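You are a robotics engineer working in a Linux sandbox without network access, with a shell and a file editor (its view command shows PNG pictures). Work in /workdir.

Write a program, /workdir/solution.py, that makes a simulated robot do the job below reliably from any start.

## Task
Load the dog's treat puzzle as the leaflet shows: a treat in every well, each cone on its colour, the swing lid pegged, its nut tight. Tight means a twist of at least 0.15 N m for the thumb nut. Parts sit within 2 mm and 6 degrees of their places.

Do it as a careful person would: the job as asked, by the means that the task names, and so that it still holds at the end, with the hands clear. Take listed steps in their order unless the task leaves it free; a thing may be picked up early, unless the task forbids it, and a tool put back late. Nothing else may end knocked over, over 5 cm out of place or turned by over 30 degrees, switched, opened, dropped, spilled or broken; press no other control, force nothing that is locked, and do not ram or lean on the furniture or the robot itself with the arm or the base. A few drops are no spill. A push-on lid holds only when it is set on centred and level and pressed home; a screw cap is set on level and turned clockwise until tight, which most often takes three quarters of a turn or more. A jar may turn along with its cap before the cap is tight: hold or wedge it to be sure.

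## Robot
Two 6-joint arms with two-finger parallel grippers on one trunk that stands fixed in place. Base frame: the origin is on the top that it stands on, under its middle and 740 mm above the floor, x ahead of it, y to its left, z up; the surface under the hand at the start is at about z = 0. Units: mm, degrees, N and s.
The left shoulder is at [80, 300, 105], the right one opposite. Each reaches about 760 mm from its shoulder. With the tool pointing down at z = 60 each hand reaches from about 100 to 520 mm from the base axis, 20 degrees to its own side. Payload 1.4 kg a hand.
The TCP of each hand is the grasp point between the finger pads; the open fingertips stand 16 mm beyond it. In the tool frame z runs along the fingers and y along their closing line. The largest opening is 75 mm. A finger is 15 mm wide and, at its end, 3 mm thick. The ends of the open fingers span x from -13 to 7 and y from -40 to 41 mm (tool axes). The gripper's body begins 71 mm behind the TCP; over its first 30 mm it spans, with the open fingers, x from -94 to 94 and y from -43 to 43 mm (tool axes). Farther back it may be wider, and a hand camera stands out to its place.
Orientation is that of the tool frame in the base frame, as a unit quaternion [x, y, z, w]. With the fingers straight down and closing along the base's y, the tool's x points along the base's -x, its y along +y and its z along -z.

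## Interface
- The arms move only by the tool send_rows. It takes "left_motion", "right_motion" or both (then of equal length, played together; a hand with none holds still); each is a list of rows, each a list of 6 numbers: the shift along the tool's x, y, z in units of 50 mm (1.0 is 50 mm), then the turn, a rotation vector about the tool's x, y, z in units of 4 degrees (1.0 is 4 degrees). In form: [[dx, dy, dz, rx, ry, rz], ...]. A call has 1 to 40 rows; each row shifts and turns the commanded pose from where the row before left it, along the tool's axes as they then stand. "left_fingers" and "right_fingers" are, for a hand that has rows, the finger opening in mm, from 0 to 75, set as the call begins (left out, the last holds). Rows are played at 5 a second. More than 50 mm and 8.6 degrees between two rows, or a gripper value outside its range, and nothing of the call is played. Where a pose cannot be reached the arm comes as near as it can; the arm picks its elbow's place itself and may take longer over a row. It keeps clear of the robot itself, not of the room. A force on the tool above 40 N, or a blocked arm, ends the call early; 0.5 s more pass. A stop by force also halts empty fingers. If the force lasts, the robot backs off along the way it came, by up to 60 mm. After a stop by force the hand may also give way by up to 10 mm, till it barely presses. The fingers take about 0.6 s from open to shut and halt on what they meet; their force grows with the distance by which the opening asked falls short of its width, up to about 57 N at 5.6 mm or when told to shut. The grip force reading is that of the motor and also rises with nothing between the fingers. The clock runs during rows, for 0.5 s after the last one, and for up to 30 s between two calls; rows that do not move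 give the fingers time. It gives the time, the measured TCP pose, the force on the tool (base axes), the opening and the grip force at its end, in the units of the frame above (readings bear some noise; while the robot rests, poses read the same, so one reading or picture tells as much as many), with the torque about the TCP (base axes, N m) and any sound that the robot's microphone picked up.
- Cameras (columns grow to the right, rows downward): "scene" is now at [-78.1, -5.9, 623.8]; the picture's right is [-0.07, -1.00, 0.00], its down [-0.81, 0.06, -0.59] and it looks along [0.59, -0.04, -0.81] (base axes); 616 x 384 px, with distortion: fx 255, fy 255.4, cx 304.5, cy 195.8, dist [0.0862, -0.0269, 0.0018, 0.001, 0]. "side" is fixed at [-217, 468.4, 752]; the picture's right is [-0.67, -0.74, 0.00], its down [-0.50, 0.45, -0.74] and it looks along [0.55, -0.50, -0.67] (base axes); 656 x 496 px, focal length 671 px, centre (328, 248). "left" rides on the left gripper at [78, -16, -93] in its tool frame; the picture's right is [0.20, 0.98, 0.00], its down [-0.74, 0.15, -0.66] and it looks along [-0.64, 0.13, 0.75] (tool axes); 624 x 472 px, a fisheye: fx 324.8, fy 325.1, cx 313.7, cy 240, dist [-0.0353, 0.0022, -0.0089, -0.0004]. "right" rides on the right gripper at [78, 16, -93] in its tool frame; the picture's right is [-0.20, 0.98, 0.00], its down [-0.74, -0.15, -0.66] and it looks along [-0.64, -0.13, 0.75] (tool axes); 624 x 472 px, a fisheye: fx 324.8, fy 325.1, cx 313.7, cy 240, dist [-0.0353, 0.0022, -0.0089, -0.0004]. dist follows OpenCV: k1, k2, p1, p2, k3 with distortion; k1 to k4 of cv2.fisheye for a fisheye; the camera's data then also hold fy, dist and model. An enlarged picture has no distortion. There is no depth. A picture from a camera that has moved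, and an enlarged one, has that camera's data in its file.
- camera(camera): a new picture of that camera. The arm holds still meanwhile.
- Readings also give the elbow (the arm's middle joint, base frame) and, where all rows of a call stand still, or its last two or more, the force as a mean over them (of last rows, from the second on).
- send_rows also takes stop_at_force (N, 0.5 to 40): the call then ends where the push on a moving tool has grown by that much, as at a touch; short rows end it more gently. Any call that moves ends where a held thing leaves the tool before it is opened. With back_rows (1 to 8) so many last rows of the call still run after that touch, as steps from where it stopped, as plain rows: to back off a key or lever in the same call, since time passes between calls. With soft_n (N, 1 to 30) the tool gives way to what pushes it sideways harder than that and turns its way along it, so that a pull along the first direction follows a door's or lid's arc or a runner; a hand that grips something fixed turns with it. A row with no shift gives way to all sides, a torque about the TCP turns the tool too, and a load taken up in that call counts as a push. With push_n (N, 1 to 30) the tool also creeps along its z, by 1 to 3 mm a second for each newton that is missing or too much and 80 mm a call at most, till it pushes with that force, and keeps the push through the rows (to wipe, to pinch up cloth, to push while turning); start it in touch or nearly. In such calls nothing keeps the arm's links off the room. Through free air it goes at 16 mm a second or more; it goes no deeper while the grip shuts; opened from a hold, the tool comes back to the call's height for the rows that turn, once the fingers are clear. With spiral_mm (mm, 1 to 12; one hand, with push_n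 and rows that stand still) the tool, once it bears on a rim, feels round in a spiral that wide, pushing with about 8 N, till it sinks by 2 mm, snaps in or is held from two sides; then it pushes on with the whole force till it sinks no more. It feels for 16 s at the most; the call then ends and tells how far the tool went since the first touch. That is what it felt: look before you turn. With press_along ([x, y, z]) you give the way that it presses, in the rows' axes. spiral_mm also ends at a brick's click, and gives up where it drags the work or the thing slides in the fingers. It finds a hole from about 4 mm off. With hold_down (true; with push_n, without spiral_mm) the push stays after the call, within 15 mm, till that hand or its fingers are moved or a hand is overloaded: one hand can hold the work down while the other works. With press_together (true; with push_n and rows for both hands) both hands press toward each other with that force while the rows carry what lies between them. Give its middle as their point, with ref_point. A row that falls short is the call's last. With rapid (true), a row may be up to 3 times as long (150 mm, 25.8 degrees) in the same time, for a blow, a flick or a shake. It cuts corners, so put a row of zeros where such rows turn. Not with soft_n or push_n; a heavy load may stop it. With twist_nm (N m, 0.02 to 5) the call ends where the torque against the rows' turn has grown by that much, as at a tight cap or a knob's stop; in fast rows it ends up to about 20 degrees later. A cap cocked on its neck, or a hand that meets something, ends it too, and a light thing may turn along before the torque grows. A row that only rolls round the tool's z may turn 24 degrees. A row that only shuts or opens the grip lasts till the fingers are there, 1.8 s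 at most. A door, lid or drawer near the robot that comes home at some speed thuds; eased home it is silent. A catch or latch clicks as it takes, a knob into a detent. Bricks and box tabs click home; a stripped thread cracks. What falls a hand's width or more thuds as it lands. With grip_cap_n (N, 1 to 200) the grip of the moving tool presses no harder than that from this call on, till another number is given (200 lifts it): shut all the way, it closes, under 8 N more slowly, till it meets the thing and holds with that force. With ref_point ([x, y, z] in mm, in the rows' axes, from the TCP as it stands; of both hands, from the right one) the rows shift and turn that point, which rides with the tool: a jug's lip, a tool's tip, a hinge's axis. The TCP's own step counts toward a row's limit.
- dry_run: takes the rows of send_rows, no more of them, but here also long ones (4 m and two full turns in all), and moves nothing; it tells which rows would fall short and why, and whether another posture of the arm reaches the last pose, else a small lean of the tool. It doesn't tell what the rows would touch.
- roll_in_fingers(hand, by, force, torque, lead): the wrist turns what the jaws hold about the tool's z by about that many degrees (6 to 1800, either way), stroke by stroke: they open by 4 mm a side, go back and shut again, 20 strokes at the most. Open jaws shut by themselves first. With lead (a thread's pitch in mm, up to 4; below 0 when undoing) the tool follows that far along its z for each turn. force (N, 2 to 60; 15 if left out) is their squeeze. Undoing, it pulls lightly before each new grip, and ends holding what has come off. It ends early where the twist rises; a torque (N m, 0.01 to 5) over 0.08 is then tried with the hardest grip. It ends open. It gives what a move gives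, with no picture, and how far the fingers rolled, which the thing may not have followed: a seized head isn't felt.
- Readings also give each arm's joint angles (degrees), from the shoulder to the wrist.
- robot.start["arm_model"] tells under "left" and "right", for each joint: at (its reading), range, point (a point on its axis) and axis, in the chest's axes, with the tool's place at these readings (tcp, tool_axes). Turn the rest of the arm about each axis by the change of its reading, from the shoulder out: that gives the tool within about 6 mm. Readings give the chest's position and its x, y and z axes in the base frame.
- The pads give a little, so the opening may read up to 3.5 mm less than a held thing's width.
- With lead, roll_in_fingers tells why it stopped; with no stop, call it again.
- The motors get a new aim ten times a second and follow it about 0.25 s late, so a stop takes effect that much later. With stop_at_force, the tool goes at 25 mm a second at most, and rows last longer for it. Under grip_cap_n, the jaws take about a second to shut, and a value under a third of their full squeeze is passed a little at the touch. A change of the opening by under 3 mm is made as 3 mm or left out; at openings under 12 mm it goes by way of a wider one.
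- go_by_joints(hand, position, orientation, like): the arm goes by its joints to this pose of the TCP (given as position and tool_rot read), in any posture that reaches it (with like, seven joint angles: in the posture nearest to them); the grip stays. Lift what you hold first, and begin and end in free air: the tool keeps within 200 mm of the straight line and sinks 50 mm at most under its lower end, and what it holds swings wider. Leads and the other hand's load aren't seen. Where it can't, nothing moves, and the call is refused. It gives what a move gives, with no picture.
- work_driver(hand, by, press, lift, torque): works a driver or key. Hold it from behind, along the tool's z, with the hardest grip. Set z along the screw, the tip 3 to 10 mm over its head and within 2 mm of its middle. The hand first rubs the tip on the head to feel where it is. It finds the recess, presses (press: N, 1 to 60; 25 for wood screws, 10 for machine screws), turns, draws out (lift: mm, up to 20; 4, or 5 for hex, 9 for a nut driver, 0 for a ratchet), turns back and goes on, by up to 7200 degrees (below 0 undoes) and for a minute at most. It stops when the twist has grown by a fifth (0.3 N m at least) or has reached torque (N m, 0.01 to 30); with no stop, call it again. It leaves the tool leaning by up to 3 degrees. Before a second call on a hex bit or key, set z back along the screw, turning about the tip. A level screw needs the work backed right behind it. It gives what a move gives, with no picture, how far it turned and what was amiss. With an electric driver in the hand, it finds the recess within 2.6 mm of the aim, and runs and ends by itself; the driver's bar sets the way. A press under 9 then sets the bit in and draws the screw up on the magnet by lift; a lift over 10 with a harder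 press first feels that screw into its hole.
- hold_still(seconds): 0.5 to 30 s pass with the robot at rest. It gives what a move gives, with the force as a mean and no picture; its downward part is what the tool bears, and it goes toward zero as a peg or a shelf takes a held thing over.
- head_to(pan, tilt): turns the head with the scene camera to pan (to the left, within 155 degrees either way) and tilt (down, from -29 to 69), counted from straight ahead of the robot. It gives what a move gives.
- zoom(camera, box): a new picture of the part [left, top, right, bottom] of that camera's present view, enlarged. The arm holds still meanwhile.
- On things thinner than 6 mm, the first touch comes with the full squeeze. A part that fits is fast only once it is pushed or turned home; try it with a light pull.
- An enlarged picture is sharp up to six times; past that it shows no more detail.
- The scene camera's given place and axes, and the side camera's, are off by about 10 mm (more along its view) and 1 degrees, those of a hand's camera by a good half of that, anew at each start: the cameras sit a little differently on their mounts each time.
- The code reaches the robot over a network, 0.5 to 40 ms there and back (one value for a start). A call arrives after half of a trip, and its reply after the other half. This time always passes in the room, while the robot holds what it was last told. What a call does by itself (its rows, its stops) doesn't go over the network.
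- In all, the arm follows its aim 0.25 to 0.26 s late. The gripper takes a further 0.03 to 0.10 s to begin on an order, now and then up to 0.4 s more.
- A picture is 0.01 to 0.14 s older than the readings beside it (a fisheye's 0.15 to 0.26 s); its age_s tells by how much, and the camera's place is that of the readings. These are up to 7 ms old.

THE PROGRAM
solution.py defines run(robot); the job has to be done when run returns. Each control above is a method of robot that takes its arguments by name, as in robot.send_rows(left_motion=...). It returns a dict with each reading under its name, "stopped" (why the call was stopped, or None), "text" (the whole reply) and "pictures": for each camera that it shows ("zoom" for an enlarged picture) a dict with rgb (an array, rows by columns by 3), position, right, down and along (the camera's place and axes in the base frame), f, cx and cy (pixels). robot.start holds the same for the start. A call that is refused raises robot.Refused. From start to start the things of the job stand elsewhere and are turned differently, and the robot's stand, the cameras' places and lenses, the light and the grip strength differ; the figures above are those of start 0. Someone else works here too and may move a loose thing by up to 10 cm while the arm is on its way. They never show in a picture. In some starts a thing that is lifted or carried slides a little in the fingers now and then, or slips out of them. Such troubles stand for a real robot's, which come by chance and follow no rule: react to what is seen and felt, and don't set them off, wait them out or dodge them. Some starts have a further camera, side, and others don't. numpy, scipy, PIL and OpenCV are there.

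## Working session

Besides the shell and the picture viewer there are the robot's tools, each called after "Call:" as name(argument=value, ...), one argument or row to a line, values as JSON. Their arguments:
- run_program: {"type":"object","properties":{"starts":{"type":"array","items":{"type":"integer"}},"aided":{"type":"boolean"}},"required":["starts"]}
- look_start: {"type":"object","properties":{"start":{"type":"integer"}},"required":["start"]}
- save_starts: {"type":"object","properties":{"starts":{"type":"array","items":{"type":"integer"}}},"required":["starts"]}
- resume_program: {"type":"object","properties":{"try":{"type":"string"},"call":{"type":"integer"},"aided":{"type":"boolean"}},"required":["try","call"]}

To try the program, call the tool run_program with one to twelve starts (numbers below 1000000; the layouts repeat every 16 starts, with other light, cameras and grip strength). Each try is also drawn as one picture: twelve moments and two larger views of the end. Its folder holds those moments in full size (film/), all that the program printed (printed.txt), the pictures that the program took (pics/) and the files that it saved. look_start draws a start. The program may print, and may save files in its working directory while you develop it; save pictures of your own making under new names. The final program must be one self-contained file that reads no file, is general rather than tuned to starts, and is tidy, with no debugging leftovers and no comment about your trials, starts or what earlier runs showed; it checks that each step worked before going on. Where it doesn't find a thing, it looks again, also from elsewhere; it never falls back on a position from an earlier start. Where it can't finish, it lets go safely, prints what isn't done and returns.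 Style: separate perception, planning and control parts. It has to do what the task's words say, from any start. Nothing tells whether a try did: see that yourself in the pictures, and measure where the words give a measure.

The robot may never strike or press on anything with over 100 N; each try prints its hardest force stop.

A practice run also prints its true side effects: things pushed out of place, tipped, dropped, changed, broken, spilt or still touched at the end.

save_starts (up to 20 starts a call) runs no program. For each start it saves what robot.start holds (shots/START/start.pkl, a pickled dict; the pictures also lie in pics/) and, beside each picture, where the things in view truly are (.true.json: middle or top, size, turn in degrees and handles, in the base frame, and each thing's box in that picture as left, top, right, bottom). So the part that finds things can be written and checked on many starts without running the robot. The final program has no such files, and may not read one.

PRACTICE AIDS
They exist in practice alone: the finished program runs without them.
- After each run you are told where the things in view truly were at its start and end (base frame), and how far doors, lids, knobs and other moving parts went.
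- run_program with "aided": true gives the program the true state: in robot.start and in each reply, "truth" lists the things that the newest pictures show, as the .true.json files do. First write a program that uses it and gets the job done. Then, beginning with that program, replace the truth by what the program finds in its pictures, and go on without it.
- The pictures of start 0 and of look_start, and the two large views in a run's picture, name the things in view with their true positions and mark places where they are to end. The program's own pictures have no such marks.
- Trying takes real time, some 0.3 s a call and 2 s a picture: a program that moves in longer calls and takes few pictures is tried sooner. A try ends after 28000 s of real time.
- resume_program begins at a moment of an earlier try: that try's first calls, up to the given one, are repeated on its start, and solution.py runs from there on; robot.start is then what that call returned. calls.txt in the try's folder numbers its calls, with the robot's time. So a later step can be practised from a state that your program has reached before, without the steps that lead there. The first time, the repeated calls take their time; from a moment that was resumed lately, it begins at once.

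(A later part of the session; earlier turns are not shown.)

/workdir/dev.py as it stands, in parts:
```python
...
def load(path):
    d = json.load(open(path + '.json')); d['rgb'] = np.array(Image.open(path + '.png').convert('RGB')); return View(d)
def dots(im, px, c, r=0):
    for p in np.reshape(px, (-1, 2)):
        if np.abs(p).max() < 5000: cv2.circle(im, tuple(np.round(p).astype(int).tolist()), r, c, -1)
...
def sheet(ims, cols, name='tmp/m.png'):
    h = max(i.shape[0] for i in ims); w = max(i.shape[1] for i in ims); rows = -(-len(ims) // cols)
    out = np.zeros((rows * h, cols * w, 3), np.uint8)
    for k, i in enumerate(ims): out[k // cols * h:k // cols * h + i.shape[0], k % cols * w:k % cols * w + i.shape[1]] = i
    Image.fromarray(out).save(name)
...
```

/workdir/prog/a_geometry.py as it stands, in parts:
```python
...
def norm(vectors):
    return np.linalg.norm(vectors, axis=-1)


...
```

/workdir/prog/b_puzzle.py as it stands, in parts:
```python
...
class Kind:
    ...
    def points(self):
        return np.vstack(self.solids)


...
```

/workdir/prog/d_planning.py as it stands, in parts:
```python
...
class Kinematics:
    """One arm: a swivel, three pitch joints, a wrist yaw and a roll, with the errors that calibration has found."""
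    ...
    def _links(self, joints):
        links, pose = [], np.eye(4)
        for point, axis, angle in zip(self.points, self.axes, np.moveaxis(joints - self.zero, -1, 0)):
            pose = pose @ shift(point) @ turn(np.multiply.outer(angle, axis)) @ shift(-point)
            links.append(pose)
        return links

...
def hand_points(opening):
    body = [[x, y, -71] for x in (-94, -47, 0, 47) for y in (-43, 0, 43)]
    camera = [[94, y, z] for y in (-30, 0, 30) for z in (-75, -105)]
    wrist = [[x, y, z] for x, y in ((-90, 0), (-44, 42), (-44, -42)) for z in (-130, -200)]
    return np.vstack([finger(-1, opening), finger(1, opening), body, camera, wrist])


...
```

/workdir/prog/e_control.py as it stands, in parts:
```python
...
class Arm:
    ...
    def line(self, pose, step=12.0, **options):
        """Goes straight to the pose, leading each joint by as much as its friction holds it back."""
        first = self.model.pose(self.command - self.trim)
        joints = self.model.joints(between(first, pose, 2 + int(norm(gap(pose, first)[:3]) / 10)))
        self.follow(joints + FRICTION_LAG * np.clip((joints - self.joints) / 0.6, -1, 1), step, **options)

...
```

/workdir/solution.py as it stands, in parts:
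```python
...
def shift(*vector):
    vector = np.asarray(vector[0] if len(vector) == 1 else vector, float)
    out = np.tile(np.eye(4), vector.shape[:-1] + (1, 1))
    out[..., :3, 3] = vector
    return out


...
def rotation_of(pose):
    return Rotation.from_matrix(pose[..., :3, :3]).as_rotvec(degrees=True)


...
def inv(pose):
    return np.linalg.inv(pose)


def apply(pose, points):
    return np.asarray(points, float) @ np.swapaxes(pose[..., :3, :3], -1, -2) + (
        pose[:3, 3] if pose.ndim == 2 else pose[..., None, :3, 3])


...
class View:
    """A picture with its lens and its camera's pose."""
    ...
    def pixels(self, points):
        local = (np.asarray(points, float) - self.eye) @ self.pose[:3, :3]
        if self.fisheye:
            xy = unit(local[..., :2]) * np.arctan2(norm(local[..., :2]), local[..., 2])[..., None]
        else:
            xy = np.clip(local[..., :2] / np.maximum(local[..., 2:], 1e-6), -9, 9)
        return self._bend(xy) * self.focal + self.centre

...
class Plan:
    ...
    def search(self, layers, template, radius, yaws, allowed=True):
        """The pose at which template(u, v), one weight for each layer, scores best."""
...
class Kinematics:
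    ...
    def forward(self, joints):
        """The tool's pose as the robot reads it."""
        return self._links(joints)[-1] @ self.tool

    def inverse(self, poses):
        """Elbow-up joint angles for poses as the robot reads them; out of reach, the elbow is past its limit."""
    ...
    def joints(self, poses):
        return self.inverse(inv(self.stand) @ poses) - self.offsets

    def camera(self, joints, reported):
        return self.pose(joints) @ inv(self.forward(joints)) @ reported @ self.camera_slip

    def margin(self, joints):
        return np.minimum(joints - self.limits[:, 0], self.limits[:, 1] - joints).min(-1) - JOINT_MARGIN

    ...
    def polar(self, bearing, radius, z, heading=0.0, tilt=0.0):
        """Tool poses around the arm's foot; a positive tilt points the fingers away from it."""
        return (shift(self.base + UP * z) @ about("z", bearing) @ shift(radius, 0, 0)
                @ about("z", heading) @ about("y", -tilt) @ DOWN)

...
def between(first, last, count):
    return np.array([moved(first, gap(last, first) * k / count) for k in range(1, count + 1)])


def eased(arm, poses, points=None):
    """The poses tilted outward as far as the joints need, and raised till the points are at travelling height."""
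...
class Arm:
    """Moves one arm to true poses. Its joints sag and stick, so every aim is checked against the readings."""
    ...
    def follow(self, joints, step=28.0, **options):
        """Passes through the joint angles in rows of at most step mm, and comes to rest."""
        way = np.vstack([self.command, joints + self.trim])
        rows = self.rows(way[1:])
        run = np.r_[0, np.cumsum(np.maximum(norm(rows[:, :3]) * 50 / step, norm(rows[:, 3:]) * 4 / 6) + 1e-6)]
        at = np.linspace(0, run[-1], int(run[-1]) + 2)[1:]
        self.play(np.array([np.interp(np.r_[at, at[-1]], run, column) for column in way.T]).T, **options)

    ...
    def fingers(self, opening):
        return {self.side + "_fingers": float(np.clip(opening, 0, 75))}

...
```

View /workdir/tmp/m.png

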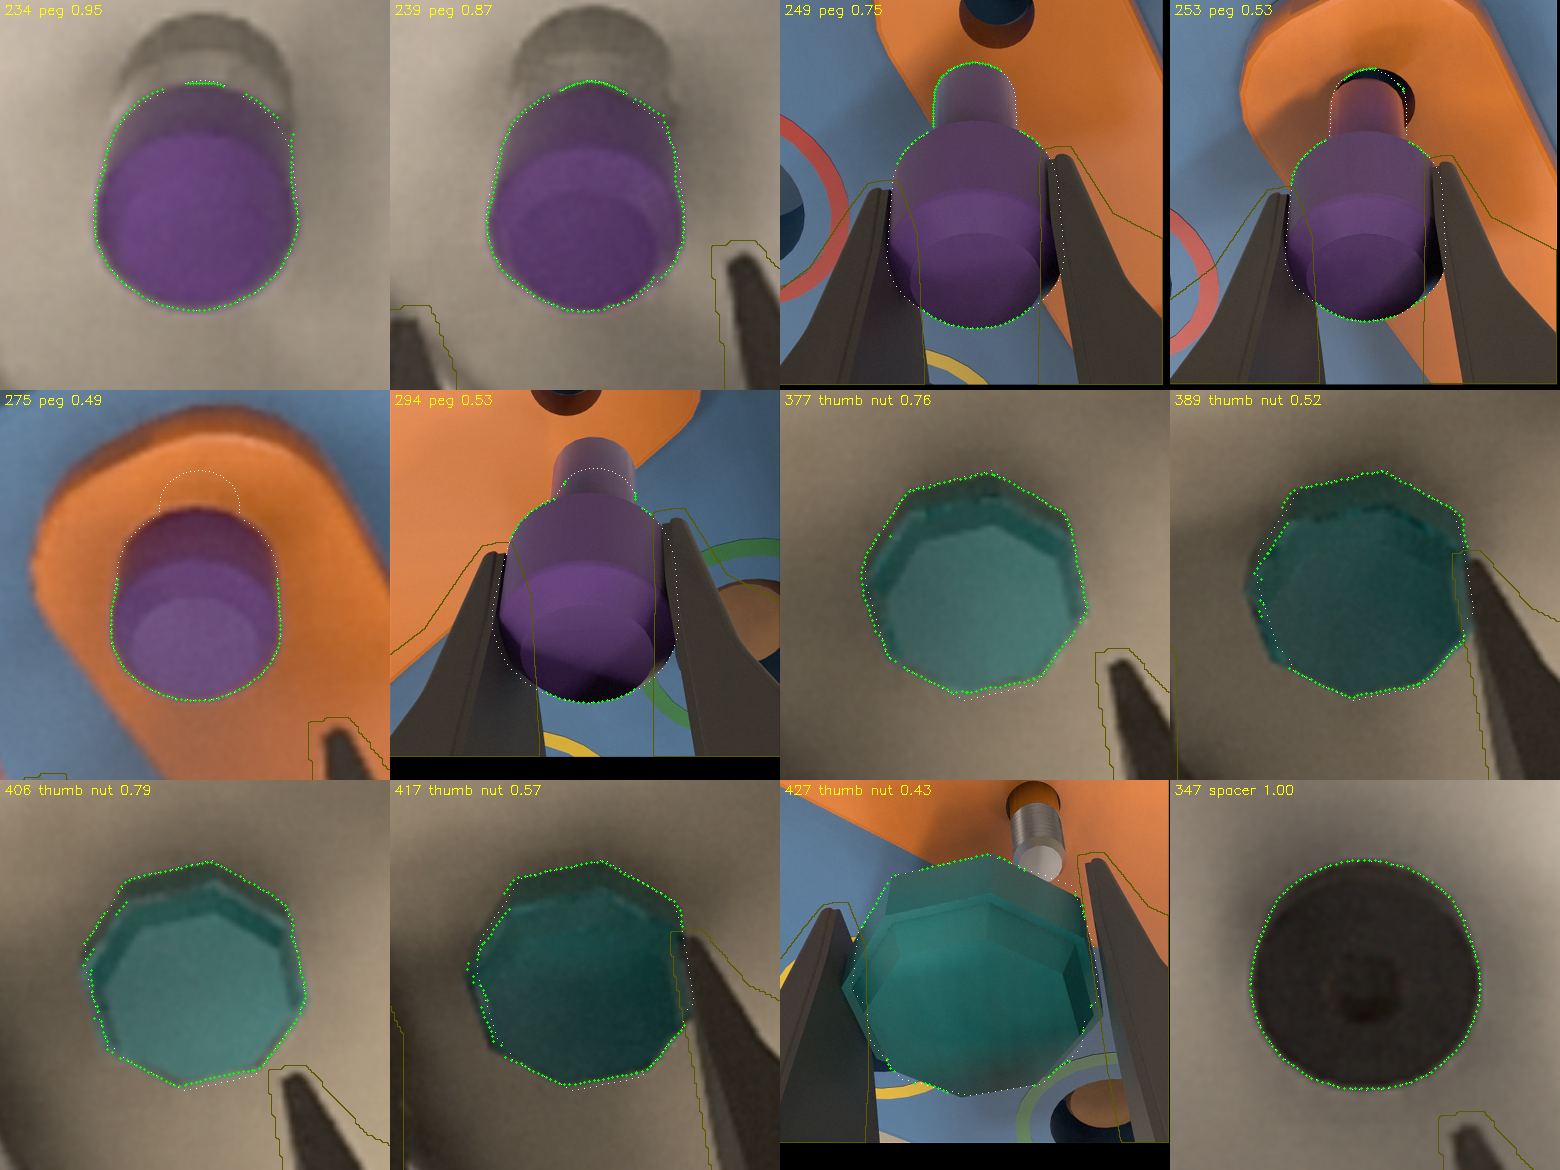

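```bash
cd /workdir && grep -n "settle\|lower\|grip\|stopp\|send_rows\|dry_run" runs/010_start11/trace.txt | awk -F'[][ ]' '$2>=300 && $2<=640' | cut -c1-260 | head -70; python3 - <<'E'
import pickle
s=pickle.load(open('shots/0/start.pkl','rb'))
print(s['arm_model']['right'])
E
```

```text
169:[309 444s] settle [-15.5 -13.2 -12.2  -7.2  10.5 -27.4]
170:[310 446s] lower left 26.4 [-14.6 -12.8]
185:[358 510s] settle [-0.4  6.3  9.4  0.4 -1.9  0.7]
187:[360 511s] lower left -0.1 [-0.2  1.6]
193:[388 558s] settle [-5.9 11.9  1.4  0.6 -1.   0.7]
195:[392 562s] lower left 4.7 [-4.9 10. ]
201:[416 604s] settle [-5.5 11.6  2.3  0.7 -1.   0.6]
203:[420 608s] lower left 2.5 [-5.2  9.4]
204:[422 611s] grip width 39.4 hold [-8.4 -0.1 20.9] tilt 1 q [ 31. -21. 146.  53.  90. -44.]
209:[437 645s] settle [-5.1  5.8  1.9  0.7 -0.9  0.6]
210:[439 647s] lower left -1.3 [-4.5  3.9]
215:[458 672s] settle [-1.4  1.2  0.3 -0.   0.3  0.5]
217:[462 676s] lower left 0.5 [-0.7 -0.4]
218:[464 679s] grip width 42.5 hold [ 0.6 -0.  30.5] tilt 4 q [12. 35. 79. 64. 92.  6.]
221:[472 690s] settle [ 1.2 -0.1  0.4  0.  -0.3 -0.1]
224:[475 693s] settle [-0.2 -0.4 -0.2 -0.1  0.  -0.2]
226:[478 696s] lower left 2.9 [-0.1  0.5]
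231:[488 708s] settle [-0.6  0.4 -1.1 -0.   0.2  0.2]
233:[492 713s] lower left -1.0 [-0.9  0.3]
234:[494 716s] grip width 42.5 hold [ 1. -0. 29.] tilt 3 q [ 3. 28. 90. 60. 91. -4.]
237:[502 727s] settle [ 0.5 -0.4  1.7 -0.1 -0.2  0. ]
240:[506 734s] settle [-0.1 -0.2 -0.   0.1  0.1 -0.1]
242:[511 748s] settle [-0.4 -0.   0.1  0.  -0.1 -0.2]
244:[517 764s] settle [-0.1  0.1 -0.3  0.   0.2 -0.1]
246:[520 767s] lower left 0.7 [-0.1 -0.1]
251:[531 784s] settle [ 0.5 -0.6  0.9 -0.  -0.2  0. ]
253:[535 788s] lower left 1.0 [-0.7  0.1]
254:[537 791s] grip width 42.7 hold [ 0.6  0.  31. ] tilt 1 q [-17.  22.  99.  59.  90.  -2.]
257:[545 807s] settle [ 0.5 -0.1  0.  -0.2 -0.2 -0.1]
260:[552 824s] settle [-0.4 -0.4  0.3 -0.4 -0.1 -0.1]
261:[554 826s] lower left 1.7 [-0.4  0.6]
266:[578 870s] settle [-4.8  9.2  5.3  1.5 -1.1  1. ]
268:[582 874s] lower left -5.3 [-2.8  8.9]
269:[584 877s] grip width 42.7 hold [-9.2 -0.2 24.8] tilt 1 q [81. 26. 94. 59. 89.  3.]
272:[598 907s] settle [-7.9  8.2  2.8  0.2 -0.3  0.5]
275:[611 936s] settle [-5.1  8.8  4.2  1.2 -1.2  1. ]
276:[613 939s] lower left 2.5 [-4.4  6.8]
{'at': [0.4, 25.55, 0.0, 74.05, 80.96, 89.63, 0.36], 'range': [[-148.0, 173.0], [-88.0, 118.0], [0.0, 0.0], [2.0, 175.0], [-88.0, 88.0], [2.0, 178.0], [-118.0, 118.0]], 'point': [[60.0, -300.0, -40.9], [80.0, -299.8, 0.0], [80.0, -299.8, 0.0], [193.9, -299.0, 238.2], [445.4, -297.3, 256.5], [484.2, -297.0, 182.1], [444.4, -297.1, 147.2]], 'axis': [[0.0, 0.0, 1.0], [-0.007, 1.0, 0.0], [0.0, 0.0, 0.0], [-0.007, 1.0, 0.0], [-0.007, 1.0, 0.0], [-0.9999, -0.007, 0.0098], [-0.0098, 0.0064, -0.9999]], 'slides': [False, False, False, False, False, False, False], 'tcp': [399.1, -296.3, 16.6], 'tool_axes': [[-1.0, -0.0007, 0.0098], [-0.0006, 1.0, 0.0064], [-0.0098, 0.0064, -0.9999]]}
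```

```bash
cd /workdir && grep dry_run runs/010_start11/trace.txt | awk 'NR==1||NR==9||NR==30||NR==60' | cut -c1-600; grep -c dry_run runs/010_start11/trace.txt; sed -n 300,312p runs/010_start11/calls.txt | cut -c1-200; ls exp; grep -rh "short" runs/00*/trace.txt runs/00*/printed.txt 2>/dev/null | grep -v dry_run | cut -c1-500 | head -5
```

```text
[120 204s] dry_run | left hand would fall short: row 3, 4, 5, 6, 7, 8 (row 3: the arm would meet the robot's body; short by 8.0 mm and 2.0 degrees; no clear posture reaches the last pose from here)
[128 204s] dry_run | left hand would fall short: row 3, 4, 5, 6, 7, 8 (row 3: the arm would meet the robot's body; short by 7.0 mm and 1.0 degrees; no clear posture reaches the last pose from here)
[161 226s] dry_run | left hand would fall short: row 1, 2, 3, 4, 5, 6, 7, 8 (row 1: the arm would meet the robot's body; short by 5.0 mm and 16.0 degrees; no clear posture reaches the last pose from here)
50
300 422.0 s send_rows
301 423.8 s send_rows
302 426.1 s send_rows
303 427.0 s send_rows
304 430.4 s send_rows
305 431.1 s send_rows
306 434.4 s send_rows
307 437.8 s send_rows
308 441.1 s send_rows
309 444.4 s send_rows
310 445.6 s send_rows
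311 446.9 s send_rows
312 448.9 s send_rows
e1.py
e2.py
e3.py
e4.py
[141, 333, 24] 0 0 [-22.15 -29.71 149.59  60.13  90.     0.01] 7 left hand would fall short: row 6, 7 (row 6: the arm would meet the robot's body; short by 25.0 mm and 0.0 degrees; no clear posture reaches the last pose from here; it does with the tool turned by [12.0, 28.0, 0.0] degrees about the base axes)
[141, 333, 24] 0 90 [-48.89 -40.31 153.66  66.65  90.    63.27] 8 left hand would fall short: row 7, 8 (row 7: the arm would meet the robot's body; short by 12.0 mm and 9.0 degrees; no clear posture reaches the last pose from here)
[141, 333, 24] 10 0 [-22.16 -16.96 145.2   61.76  90.     0.01] 7 left hand would fall short: row 6, 7 (row 6: the arm would meet the robot's body; short by 6.0 mm and 1.0 degrees; no clear posture reaches the last pose from here; it does with the tool turned by [-11.0, 28.0, 0.0] degrees about the base axes)
[141, 333, 24] 20 0 [-22.16  -5.03 140.68  64.35  90.     0.01] 7 left hand would fall short: row 7 (row 7: the arm would meet the robot's body; short by 34.0 mm and 0.0 degrees; no clear posture reaches the last pose from here; it does with the tool turned by [-26.0, 12.0, 7.0] degrees about the base axes)
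[141, 333, 24] 30 0 [-22.16   6.22 136.15  67.64  89.99   0.  ] 7 left hand would fall short: row 7 (row 7: the arm would meet the robot's body; short by 16.0 mm and 0.0 degrees; no clear posture reaches the last pose from here; it does with the tool turned by [-13.0, 6.0, 5.0] degrees about the base axes)
```

View /workdir/runs/010_start11/film.png

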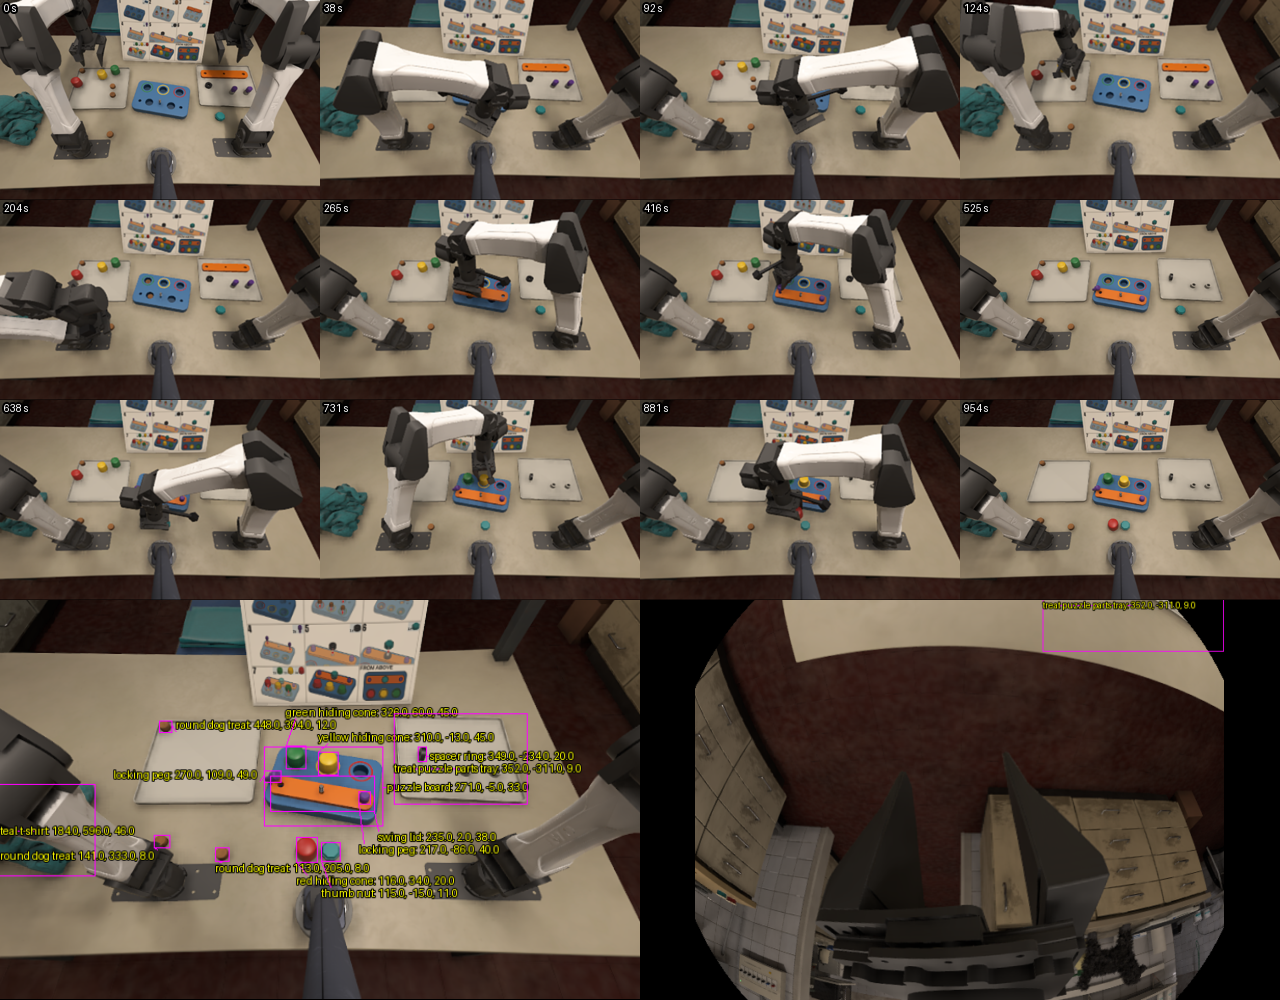

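```bash
cd /workdir && cat > exp/e5.py <<'E'

import pickle, re
def run(robot):
    np.set_printoptions(precision=1, suppress=True, linewidth=200)
    arm = Arm(robot, 'left'); m = arm.model
    out = []
    def brief(r): return ' '.join(l for l in r['text'].split('\n') if not l.startswith(('left_', 'right_', 'chest', 'head', 'time')))[:600]
    print(sorted(robot.start.keys()))
    for bearing, zs, hs, ts in ((0, (9, 40, 85), range(-120, 121, 15), range(-50, 31, 10)), (60, (9,), (-60, 0, 60), (-30, 0)), (120, (9,), (-60, 0, 60), (-30, 0)), (-60, (9,), (-60, 0, 60), (-30, 0))):
      for z in zs:
        for h in hs:
            for t in ts:
                rs = np.arange(200, 47, -4.0)
                poses = np.array([m.polar(bearing, r, z, h, t) @ shift(0, 0, -16) for r in rs])
                q = m.inverse(poses)
                ok = m.margin(q) > -2
                if not ok[0]: continue
                n = len(ok) if ok.all() else int(np.argmin(ok))
                P = np.concatenate([m.forward(arm.command)[None], (shift(0, 0, 60) @ poses[0])[None], poses[:n]])
                st = inv(P[:-1]) @ P[1:]
                rows = np.c_[st[:, :3, 3] / 50, rotation_of(st) / 4]
                txt = robot.dry_run(left_motion=rows.tolist())['text']
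                f = re.search(r'fall short: row (\d+)', txt)
                out.append((bearing, z, h, t, rs[:n], q[:n], int(f.group(1)) - 2 if f else None, txt))
    pickle.dump(out, open('map.pkl', 'wb'))
    # falling short for real
    P0 = m.forward(arm.command)
    r = robot.send_rows(left_motion=[[0, 0, -0.9, 0, 0, 0]] * 2 + [[-0.9, 0, 0, 0, 0, 0]] * 8); print('A', r['left_position'], r['stopped'], brief(r))
    r = robot.send_rows(left_motion=[[0.9, 0, 0, 0, 0, 0]] * 4); print('B', r['left_position'], r['stopped'], brief(r))
    r = robot.go_by_joints(hand='left', position=[380, 300, 120], orientation=[0, 1, 0, 0]); print('C', r['left_position'], r['left_tool_rot'], r['stopped'], brief(r), r['time_s'])
    r = robot.send_rows(left_motion=[[0.5, 0, 0, 0, 0, 0]] * 12); print('D', r['left_position'], r['stopped'], brief(r))
    r = robot.send_rows(left_motion=[[-0.5, 0, 0, 0, 0, 0]] * 6); print('E', r['left_position'], r['stopped'], brief(r))
    print(sorted(r.keys()))
E
cat prog/[a-e]_*.py exp/e5.py > solution.py
```

```text
(no output)
```

Call:
run_program(
  starts=[11],
)

```text
start 11: the program ran to its end; ended at 19 s after 392 calls; force stops 0; side effects: none; picture: runs/011_start11/film.png
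truly, at the start (base frame, mm): puzzle board middle [271.0, -5.0, 33.0], turned 78.0 degrees; round dog treat middle [300.0, 221.0, 12.0], turned 151.0 degrees; round dog treat middle [141.0, 333.0, 8.0], turned -135.0 degrees; round dog treat middle [113.0, 205.0, 8.0], turned -94.0 degrees; round dog treat middle [448.0, 394.0, 12.0], turned 53.0 degrees; round dog treat middle [349.0, 228.0, 12.0], turned 81.0 degrees; red hiding cone middle [364.0, 394.0, 24.0], turned 30.0 degrees; yellow hiding cone middle [412.0, 285.0, 24.0], turned -90.0 degrees; green hiding cone middle [440.0, 225.0, 24.0], turned -80.0 degrees; swing lid middle [412.0, -314.0, 10.0], turned -93.0 degrees; spacer ring middle [347.0, -230.0, 9.0], turned -93.0 degrees; locking peg middle [306.0, -328.0, 25.0], turned -93.0 degrees; locking peg middle [302.0, -390.0, 25.0], turned -93.0 degrees; thumb nut middle [183.0, -248.0, 11.0], turned -168.0 degrees; treat puzzle parts tray middle [350.0, 285.0, 6.0], turned -90.0 degrees; treat puzzle parts tray middle [352.0, -311.0, 9.0], turned -93.0 degrees
truly, at the end (base frame, mm): puzzle board middle [271.0, -5.0, 33.0], turned 78.0 degrees; round dog treat middle [300.0, 221.0, 12.0], turned 151.0 degrees; round dog treat middle [141.0, 333.0, 8.0], turned -135.0 degrees; round dog treat middle [113.0, 205.0, 8.0], turned -94.0 degrees; round dog treat middle [448.0, 394.0, 12.0], turned 53.0 degrees; round dog treat middle [349.0, 228.0, 12.0], turned 81.0 degrees; red hiding cone middle [364.0, 394.0, 24.0], turned 30.0 degrees; yellow hiding cone middle [412.0, 285.0, 24.0], turned -90.0 degrees; green hiding cone middle [440.0, 225.0, 24.0], turned -80.0 degrees; swing lid middle [412.0, -314.0, 10.0], turned -93.0 degrees; spacer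 ring middle [347.0, -230.0, 9.0], turned -93.0 degrees; locking peg middle [306.0, -328.0, 25.0], turned -93.0 degrees; locking peg middle [302.0, -390.0, 25.0], turned -93.0 degrees; thumb nut middle [183.0, -248.0, 11.0], turned -168.0 degrees; treat puzzle parts tray middle [352.0, -311.0, 9.0], turned -93.0 degrees; treat puzzle parts tray middle [350.0, 285.0, 6.0], turned -90.0 degrees
['arm_model', 'chest axes', 'chest position', 'head pan, tilt', 'left_elbow', 'left_ft_force', 'left_grasp_force', 'left_gripper_width', 'left_joint angles', 'left_moment', 'left_position', 'left_tool_rot', 'pictures', 'right_elbow', 'right_ft_force', 'right_grasp_force', 'right_gripper_width', 'right_joint angles', 'right_moment', 'right_position', 'right_tool_rot', 'stopped', 'text', 'time_s']
A [398.3, 295.3, 150.0] None left hand out of reach, approached as far as the arm can: row 1 (row 1: joint 4 at its end (1 is at the shoulder); short by 8.0 mm and 0.0 degrees) left joints allow a turn about the tool's z of: [120.0, -120.0]
B [219.6, 297.4, 151.7] None left joints allow a turn about the tool's z of: [100.0, -100.0]
C [379.4, 299.1, 121.0] [-0.002, 1.0, -0.002, 0.003] None  14.5
D [144.8, 299.4, 120.3] None left hand out of reach, approached as far as the arm can: row 10 (row 10: the arm would meet the robot's body; short by 14.0 mm and 0.0 degrees) left joints allow a turn about the tool's z of: [0.0, -20.0]
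E [291.5, 299.5, 120.6] None left joints allow a turn about the tool's z of: [120.0, -120.0]
['chest axes', 'chest position', 'head pan, tilt', "left joints allow a turn about the tool's z of", 'left_elbow', 'left_ft_force', 'left_grasp_force', 'left_gripper_width', 'left_joint angles', 'left_moment', 'left_position', 'left_tool_rot', 'pictures', 'right_elbow', 'right_ft_force', 'right_grasp_force', 'right_gripper_width', 'right_joint angles', 'right_moment', 'right_position', 'right_tool_rot', 'stopped', 'text', 'time_s']
```

```bash
cd /workdir && cat > tmp/s2.py <<'E'
import pickle, re, collections
M=pickle.load(open('runs/011_start11/map.pkl','rb'))
T=collections.defaultdict(dict)
for b,z,h,t,rs,q,f,txt in M:
    why=re.search(r'\(row \d+: ([^;]*)',txt)
    if f is None: s='%3d~'%rs[-1]
    elif f<1: s='  x '
    else: s='%3d%s'%(rs[f-2] if f>1 else 999,'b' if 'body' in why.group(1) else 'j')
    T[b,z][h,t]=s
for k,v in T.items():
    print(k); ts=sorted({t for h,t in v}); print('     ',' '.join('%4d'%t for t in ts))
    for h in sorted({h for h,t in v}): print('%5d'%h,' '.join(v.get((h,t),'  . ') for t in ts))
E
python3 tmp/s2.py
```

```text
(0, 9)
       -50  -40  -30  -20  -10    0   10   20   30
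 -120 140b 152b 164b 160b 152b 156b   .    .    . 
 -105 132b 136b 136b 136b 136b 140b 140b 196~   . 
  -90 112b 112b 116b 124b 128b 132b 136b 136b 152~
  -75  96b 100b  96b 112b 124b 132b 136b 136b 136b
  -60   x   96b 104b 104b 108b 124b 132b 140b 140b
  -45   .    x  104b 120b 124b 124b 132b 132b 132b
  -30   .    x  104b 124b 144b 160b 172b 180b 168b
  -15   .    .  100b 124b 148b 168b 188b   x    x 
    0   .    .   96b 120b 140b 164b 192b   x    x 
   15   .    .   84b  96b 116b 136b 156b 180b 188b
   30   .    x   72b  80b  84b  88b 120b 124b 128b
   45   .    x   68b  72b  84b 100b 120b 132b 136b
   60   x   80b  80b  88b 108b 124b 132b 140b 144b
   75  96b  92b  92b 112b 124b 132b 136b 140b 136b
   90 108b 108b 116b 128b 132b 136b 136b 136b 152~
  105 132b 132b 132b 136b 140b 140b 140b 196~   . 
  120 140b 148b 156b 156b 152b 152b   .    .    . 
(0, 40)
       -50  -40  -30  -20  -10    0   10   20   30
 -120 160b 164b 160b 156b 156b 156b   .    .    . 
 -105 136b 136b 132b 136b 136b 136b 136b 196~   . 
  -90 108b 116b 124b 128b 128b 132b 132b 132b 152~
  -75   x   96b 108b 116b 124b 132b 136b 140b 140b
  -60   .    x   88b 100b 112b 124b 132b 144b 148b
  -45   .    .    x  104b 112b 112b 120b 132b 144b
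  -30   .    .    x  108b 124b 144b 160b 172b 188b
  -15   .    .    x  104b 128b 156b 176b 200b   x 
    0   .    .    .  104b 124b 152b 176b 999b   x 
   15   .    .    x   80b 100b 116b 136b 164b 188b
   30   .    .    x   68b  76b  88b 100b 116b 128b
   45   .    .    x   80b  92b 104b 116b 132b 140b
   60   .    x   88b 100b 112b 124b 132b 140b 148b
   75   x   96b 108b 120b 124b 132b 136b 140b 140b
   90 108b 116b 124b 128b 132b 132b 132b 132b 152~
  105 132b 132b 136b 136b 140b 136b 136b 196~   . 
  120 156b 160b 156b 156b 156b 152b   .    .    . 
(0, 85)
       -50  -40  -30  -20  -10    0   10   20   30
 -120 156b 148b 148b 144b 140b 128~   .    .    . 
 -105   x  128~ 120~ 116~ 116~ 116~   x    x    . 
  -90   .    x    x  112~ 108~ 112b 116~ 136~   x 
  -75   .    .    x    x  112b 116b 120b 124b 140~
  -60   .    .    .    x  108b 112b 116b 120b 120~
  -45   .    .    .    x    x  100b 108b 112b 112b
  -30   .    .    .    .    x   92b  92b 132b 152b
  -15   .    .    .    .    x  108b 128b 168b 196b
    0   .    .    .    .    x  108b 128b 172b 200b
   15   .    .    .    .    x   72~  76b  76b  88b
   30   .    .    .    .    x   88b  92b  96b 104b
   45   .    .    .    x    x  100b 104b 108b 116b
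   60   .    .    .    x  108b 112b 116b 120b 120~
   75   .    .    x    x  112b 116b 120b 116~ 140~
   90   .    x    x  112~ 108~ 116b 116~ 136~   x 
  105   x  128~ 120~ 124b 124b 116~   x    x    . 
  120 152b 152b 148b 144b 140b 128~   .    .    . 
(60, 9)
       -30    0
  -60 104b 124b
    0 100b 164b
   60 140b 152b
(120, 9)
       -30    0
  -60 144b 152b
    0   x  164b
   60   .  124b
(-60, 9)
       -30    0
  -60 144b 156b
    0 104b 164b
   60  72b 120b
```

```bash
cd /workdir && cat > exp/e6.py <<'E'

def run(robot):
    arm = Arm(robot, 'left'); m = arm.model
    import pickle; out = []
    robot.head_to(pan=20, tilt=45)
    for h, t, b in ((0, 0, -35), (90, 0, -35), (0, 0, 40), (0, 45, 40)):
        P = m.polar(b, 300, 120, h, t)
        arm.follow(m.joints(eased(m, between(arm.pose, P, 12))), **arm.fingers(35))
        for cam in ('scene', 'side'):
            v = View(robot.camera(camera=cam)['pictures'][cam])
            px = v.pixels(apply(arm.pose, [[x, y, z] for x in (-100, 100) for y in (-100, 100) for z in (20, -200)]))
            box = np.clip(np.r_[px.min(0), px.max(0)], 0, np.tile(v.size, 2))
            z = robot.zoom(camera=cam, box=[int(e) for e in box])['pictures']['zoom']
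            out.append((z, arm.pose))
    pickle.dump(out, open('hand.pkl', 'wb'))
E
cat prog/[a-e]_*.py exp/e6.py > solution.py
```

```text
(no output)
```

Call:
run_program(
  starts=[0],
)

```text
start 0: the program ran to its end; ended at 14 s after 21 calls; force stops 0; side effects: none; picture: runs/012_start0/film.png
truly, at the start (base frame, mm): puzzle board middle [373.0, -61.0, 33.0], turned 75.0 degrees; round dog treat middle [276.0, 318.0, 12.0], turned -85.0 degrees; round dog treat middle [176.0, 90.0, 8.0], turned 75.0 degrees; round dog treat middle [258.0, 191.0, 12.0], turned 173.0 degrees; round dog treat middle [347.0, 158.0, 12.0], turned -3.0 degrees; round dog treat middle [353.0, 327.0, 12.0], turned 6.0 degrees; red hiding cone middle [412.0, 329.0, 24.0], turned -85.0 degrees; yellow hiding cone middle [367.0, 262.0, 24.0], turned -87.0 degrees; green hiding cone middle [444.0, 267.0, 24.0], turned -180.0 degrees; swing lid middle [404.0, -368.0, 10.0], turned -96.0 degrees; spacer ring middle [343.0, -281.0, 9.0], turned -96.0 degrees; locking peg middle [297.0, -377.0, 25.0], turned -96.0 degrees; locking peg middle [290.0, -438.0, 25.0], turned -96.0 degrees; thumb nut middle [263.0, -272.0, 15.0], turned 110.0 degrees; treat puzzle parts tray middle [357.0, 244.0, 6.0], turned -85.0 degrees; treat puzzle parts tray middle [344.0, -362.0, 9.0], turned -96.0 degrees
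truly, at the end (base frame, mm): puzzle board middle [373.0, -61.0, 33.0], turned 75.0 degrees; round dog treat middle [276.0, 318.0, 12.0], turned -85.0 degrees; round dog treat middle [176.0, 90.0, 8.0], turned 75.0 degrees; round dog treat middle [258.0, 191.0, 12.0], turned 173.0 degrees; round dog treat middle [347.0, 158.0, 12.0], turned -3.0 degrees; round dog treat middle [353.0, 327.0, 12.0], turned 6.0 degrees; red hiding cone middle [412.0, 329.0, 24.0], turned -85.0 degrees; yellow hiding cone middle [367.0, 262.0, 24.0], turned -87.0 degrees; green hiding cone middle [444.0, 267.0, 24.0], turned -180.0 degrees; swing lid middle [404.0, -368.0, 10.0], turned -96.0 degrees; spacer ring middle [343.0, -281.0, 9.0], turned -96.0 degrees; locking peg middle [297.0, -377.0, 25.0], turned -96.0 degrees; locking peg middle [290.0, -438.0, 25.0], turned -96.0 degrees; thumb nut middle [263.0, -272.0, 15.0], turned 110.0 degrees; teal t-shirt middle [184.0, 546.0, 46.0], its own corners (two of the hem, then the upper outer ends) [[141.0, 448.0, 2.0], [160.0, 480.0, 1.0], [224.0, 450.0, 30.0], [209.0, 450.0, 4.0]], the middle of its top edge [205.0, 605.0, 79.0], 13% lying open; treat puzzle parts tray middle [344.0, -362.0, 9.0], turned -96.0 degrees
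```

```bash
cd /workdir && cat > tmp/s3.py <<'E'
exec(open('dev.py').read())
H=pickle.load(open('runs/012_start0/hand.pkl','rb')); ims=[]
for z,P in H:
    v=View(z); im=np.clip(255*(v.image/255)**.6,0,255).astype(np.uint8).copy()
    dots(im,v.pixels(apply(P,hand_points(35))),(0,255,0),2)
    for ax,c in (([60,0,0],(255,0,0)),([0,60,0],(0,0,255))):
        a,b=v.pixels(apply(P,[[0,0,-71],np.add(ax,[0,0,-71])])); cv2.line(im,tuple(a.astype(int).tolist()),tuple(b.astype(int).tolist()),c,1)
    s=440/max(im.shape[:2]); ims.append(cv2.resize(im,None,fx=s,fy=s))
sheet(ims,4)
E
python3 tmp/s3.py
```

```text
(no output)
```

View /workdir/tmp/m.png

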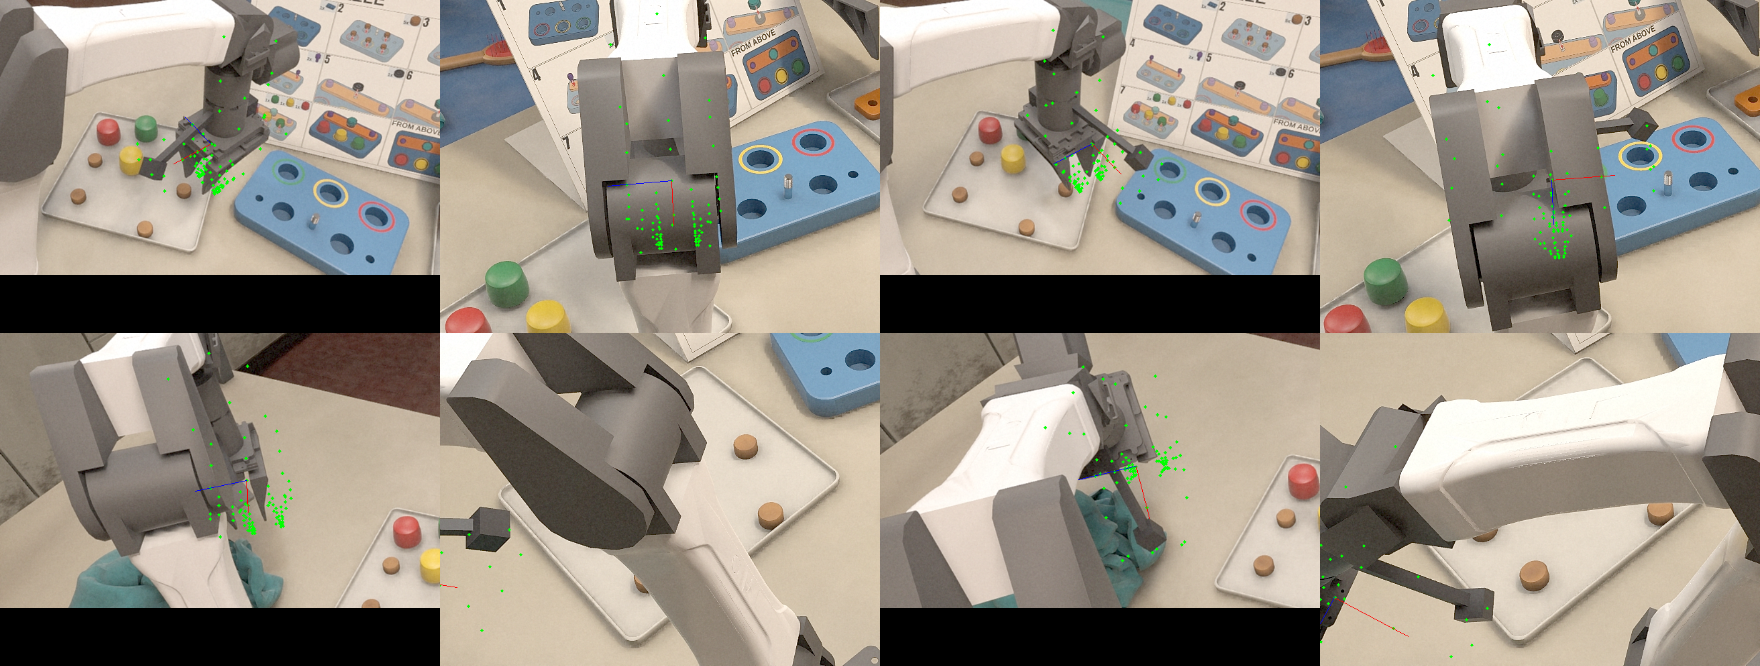

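```bash
cd /workdir && cat > tmp/s4.py <<'E'
exec(open('dev.py').read())
import re
from scipy.optimize import least_squares
M=pickle.load(open('runs/011_start11/map.pkl','rb'))
st=pickle.load(open('shots/11/start.pkl','rb')); m=Kinematics(st,'left')
D=[]
for b,z,h,t,rs,q,f,txt in M:
    if f is None or f<2 or 'body' not in txt: continue
    qq=(q[f-2]+q[f-1])/2
    D.append((b,z,h,t,rs[f-2],qq))
Q=np.array([d[-1] for d in D]); B=np.array([d[0] for d in D])
L=m._links(Q); P=m.forward(Q)
print(len(D), m.points, m.base)
def seg(p,a,b):
    t=np.clip(((p-a)*(b-a)).sum(-1)/((b-a)**2).sum(-1),0,1); return norm(p-a-t[...,None]*(b-a))
def model(x,full=False):
    hand=np.array([[x[0],x[1],x[2]],[x[3],x[4],x[5]],[x[3],-x[4],x[5]],[x[6],x[7],x[8]],[x[6],-x[7],x[8]]])
    R=np.array([x[9],x[10],x[10],x[11],x[11]])
    pts=apply(inv(L[0])@P,hand)-m.base   # j1 frame
    d1=seg(pts,np.array([x[12],0,0]),np.array([x[13],0,x[14]]))-R
    pts2=apply(inv(L[1])@P,hand)
    d2=seg(pts2,m.points[1],m.points[2])-R+x[15]
    d=np.c_[d1,d2]
    return d if full else d.min(1)
x0=np.array([90,-18,-105, 0,40,-85, -80,40,-85, 75,75,75, 0,20,110, 15.])
sel=B==0
r=least_squares(lambda x:np.r_[model(x)[sel],(x-x0)*.05],x0,loss='soft_l1',f_scale=3)
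print(r.x); e=model(r.x); print(np.percentile(e[sel],[0,5,25,50,75,95,100])); print(np.bincount(model(r.x,True).argmin(1)))
for d,ee in zip(D,e):
    if abs(ee)>8: print(d[:5],round(ee,1),d[5].round())
E
python3 tmp/s4.py | cut -c1-150 | head -70
```

```text
304 [[ 60.1  300.1   64.1 ]
 [ 80.1  300.03 105.  ]
 [194.2  300.04 343.1 ]
 [446.31 300.03 351.6 ]
 [485.77 300.07 277.61]
 [446.3  300.11 242.28]] [ 60.1 300.1   0. ]
[  76.8   -19.   -109.37   -7.05   46.65  -59.77  -49.     20.95  -85.62   53.74   53.77   79.64   32.66   34.82  124.19   -7.79]
[-11.38  -5.8   -1.85  -0.06   1.99   5.79  10.14]
[38 97 69 25 24 51]
(0, 9, -30, 30, np.float64(168.0)) -11.4 [-12. -41. 156.  43.  70. -38.]
(0, 9, 30, 10, np.float64(120.0)) 9.8 [ -3. -35. 150.  55.  95.  27.]
(0, 9, 60, -40, np.float64(80.0)) 8.3 [-40.  12. 139.  68.  78.  15.]
(0, 9, 75, -50, np.float64(96.0)) 10.1 [-50.  23. 136.  69.  71.  17.]
(0, 9, 75, -30, np.float64(92.0)) -9.2 [-45.  -2. 144.  64.  76.  26.]
(0, 40, -120, -50, np.float64(160.0)) 8.7 [ 63.   2. 148.  63. 130. -45.]
(0, 40, -120, -40, np.float64(164.0)) 9.4 [ 56. -10. 148.  62. 125. -57.]
(0, 85, -30, 10, np.float64(92.0)) -8.5 [  3. -43. 136.  78.  86. -26.]
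(0, 85, -15, 30, np.float64(196.0)) -9.3 [ -6. -38. 138.  52.  80. -18.]
(0, 85, 30, 0, np.float64(88.0)) 9.2 [-10. -33. 134.  80.  90.  20.]
(60, 9, 60, -30, np.float64(140.0)) 46.8 [-89.  10. 132.  65.  75.  28.]
(60, 9, 60, 0, np.float64(152.0)) 29.0 [-73. -17. 142.  55.  90.  47.]
(120, 9, -60, -30, np.float64(144.0)) 35.6 [-92.  10. 131.  65. 105. -28.]
(120, 9, -60, 0, np.float64(152.0)) 29.0 [-108.  -17.  142.   55.   90.  -48.]
(-60, 9, -60, -30, np.float64(144.0)) 35.6 [ 88.  10. 131.  65. 105. -28.]
(-60, 9, -60, 0, np.float64(156.0)) 32.9 [ 72. -16. 142.  55.  90. -48.]
(-60, 9, 0, -30, np.float64(104.0)) 8.3 [ 60.  11. 131.  68.  90.  -0.]
```

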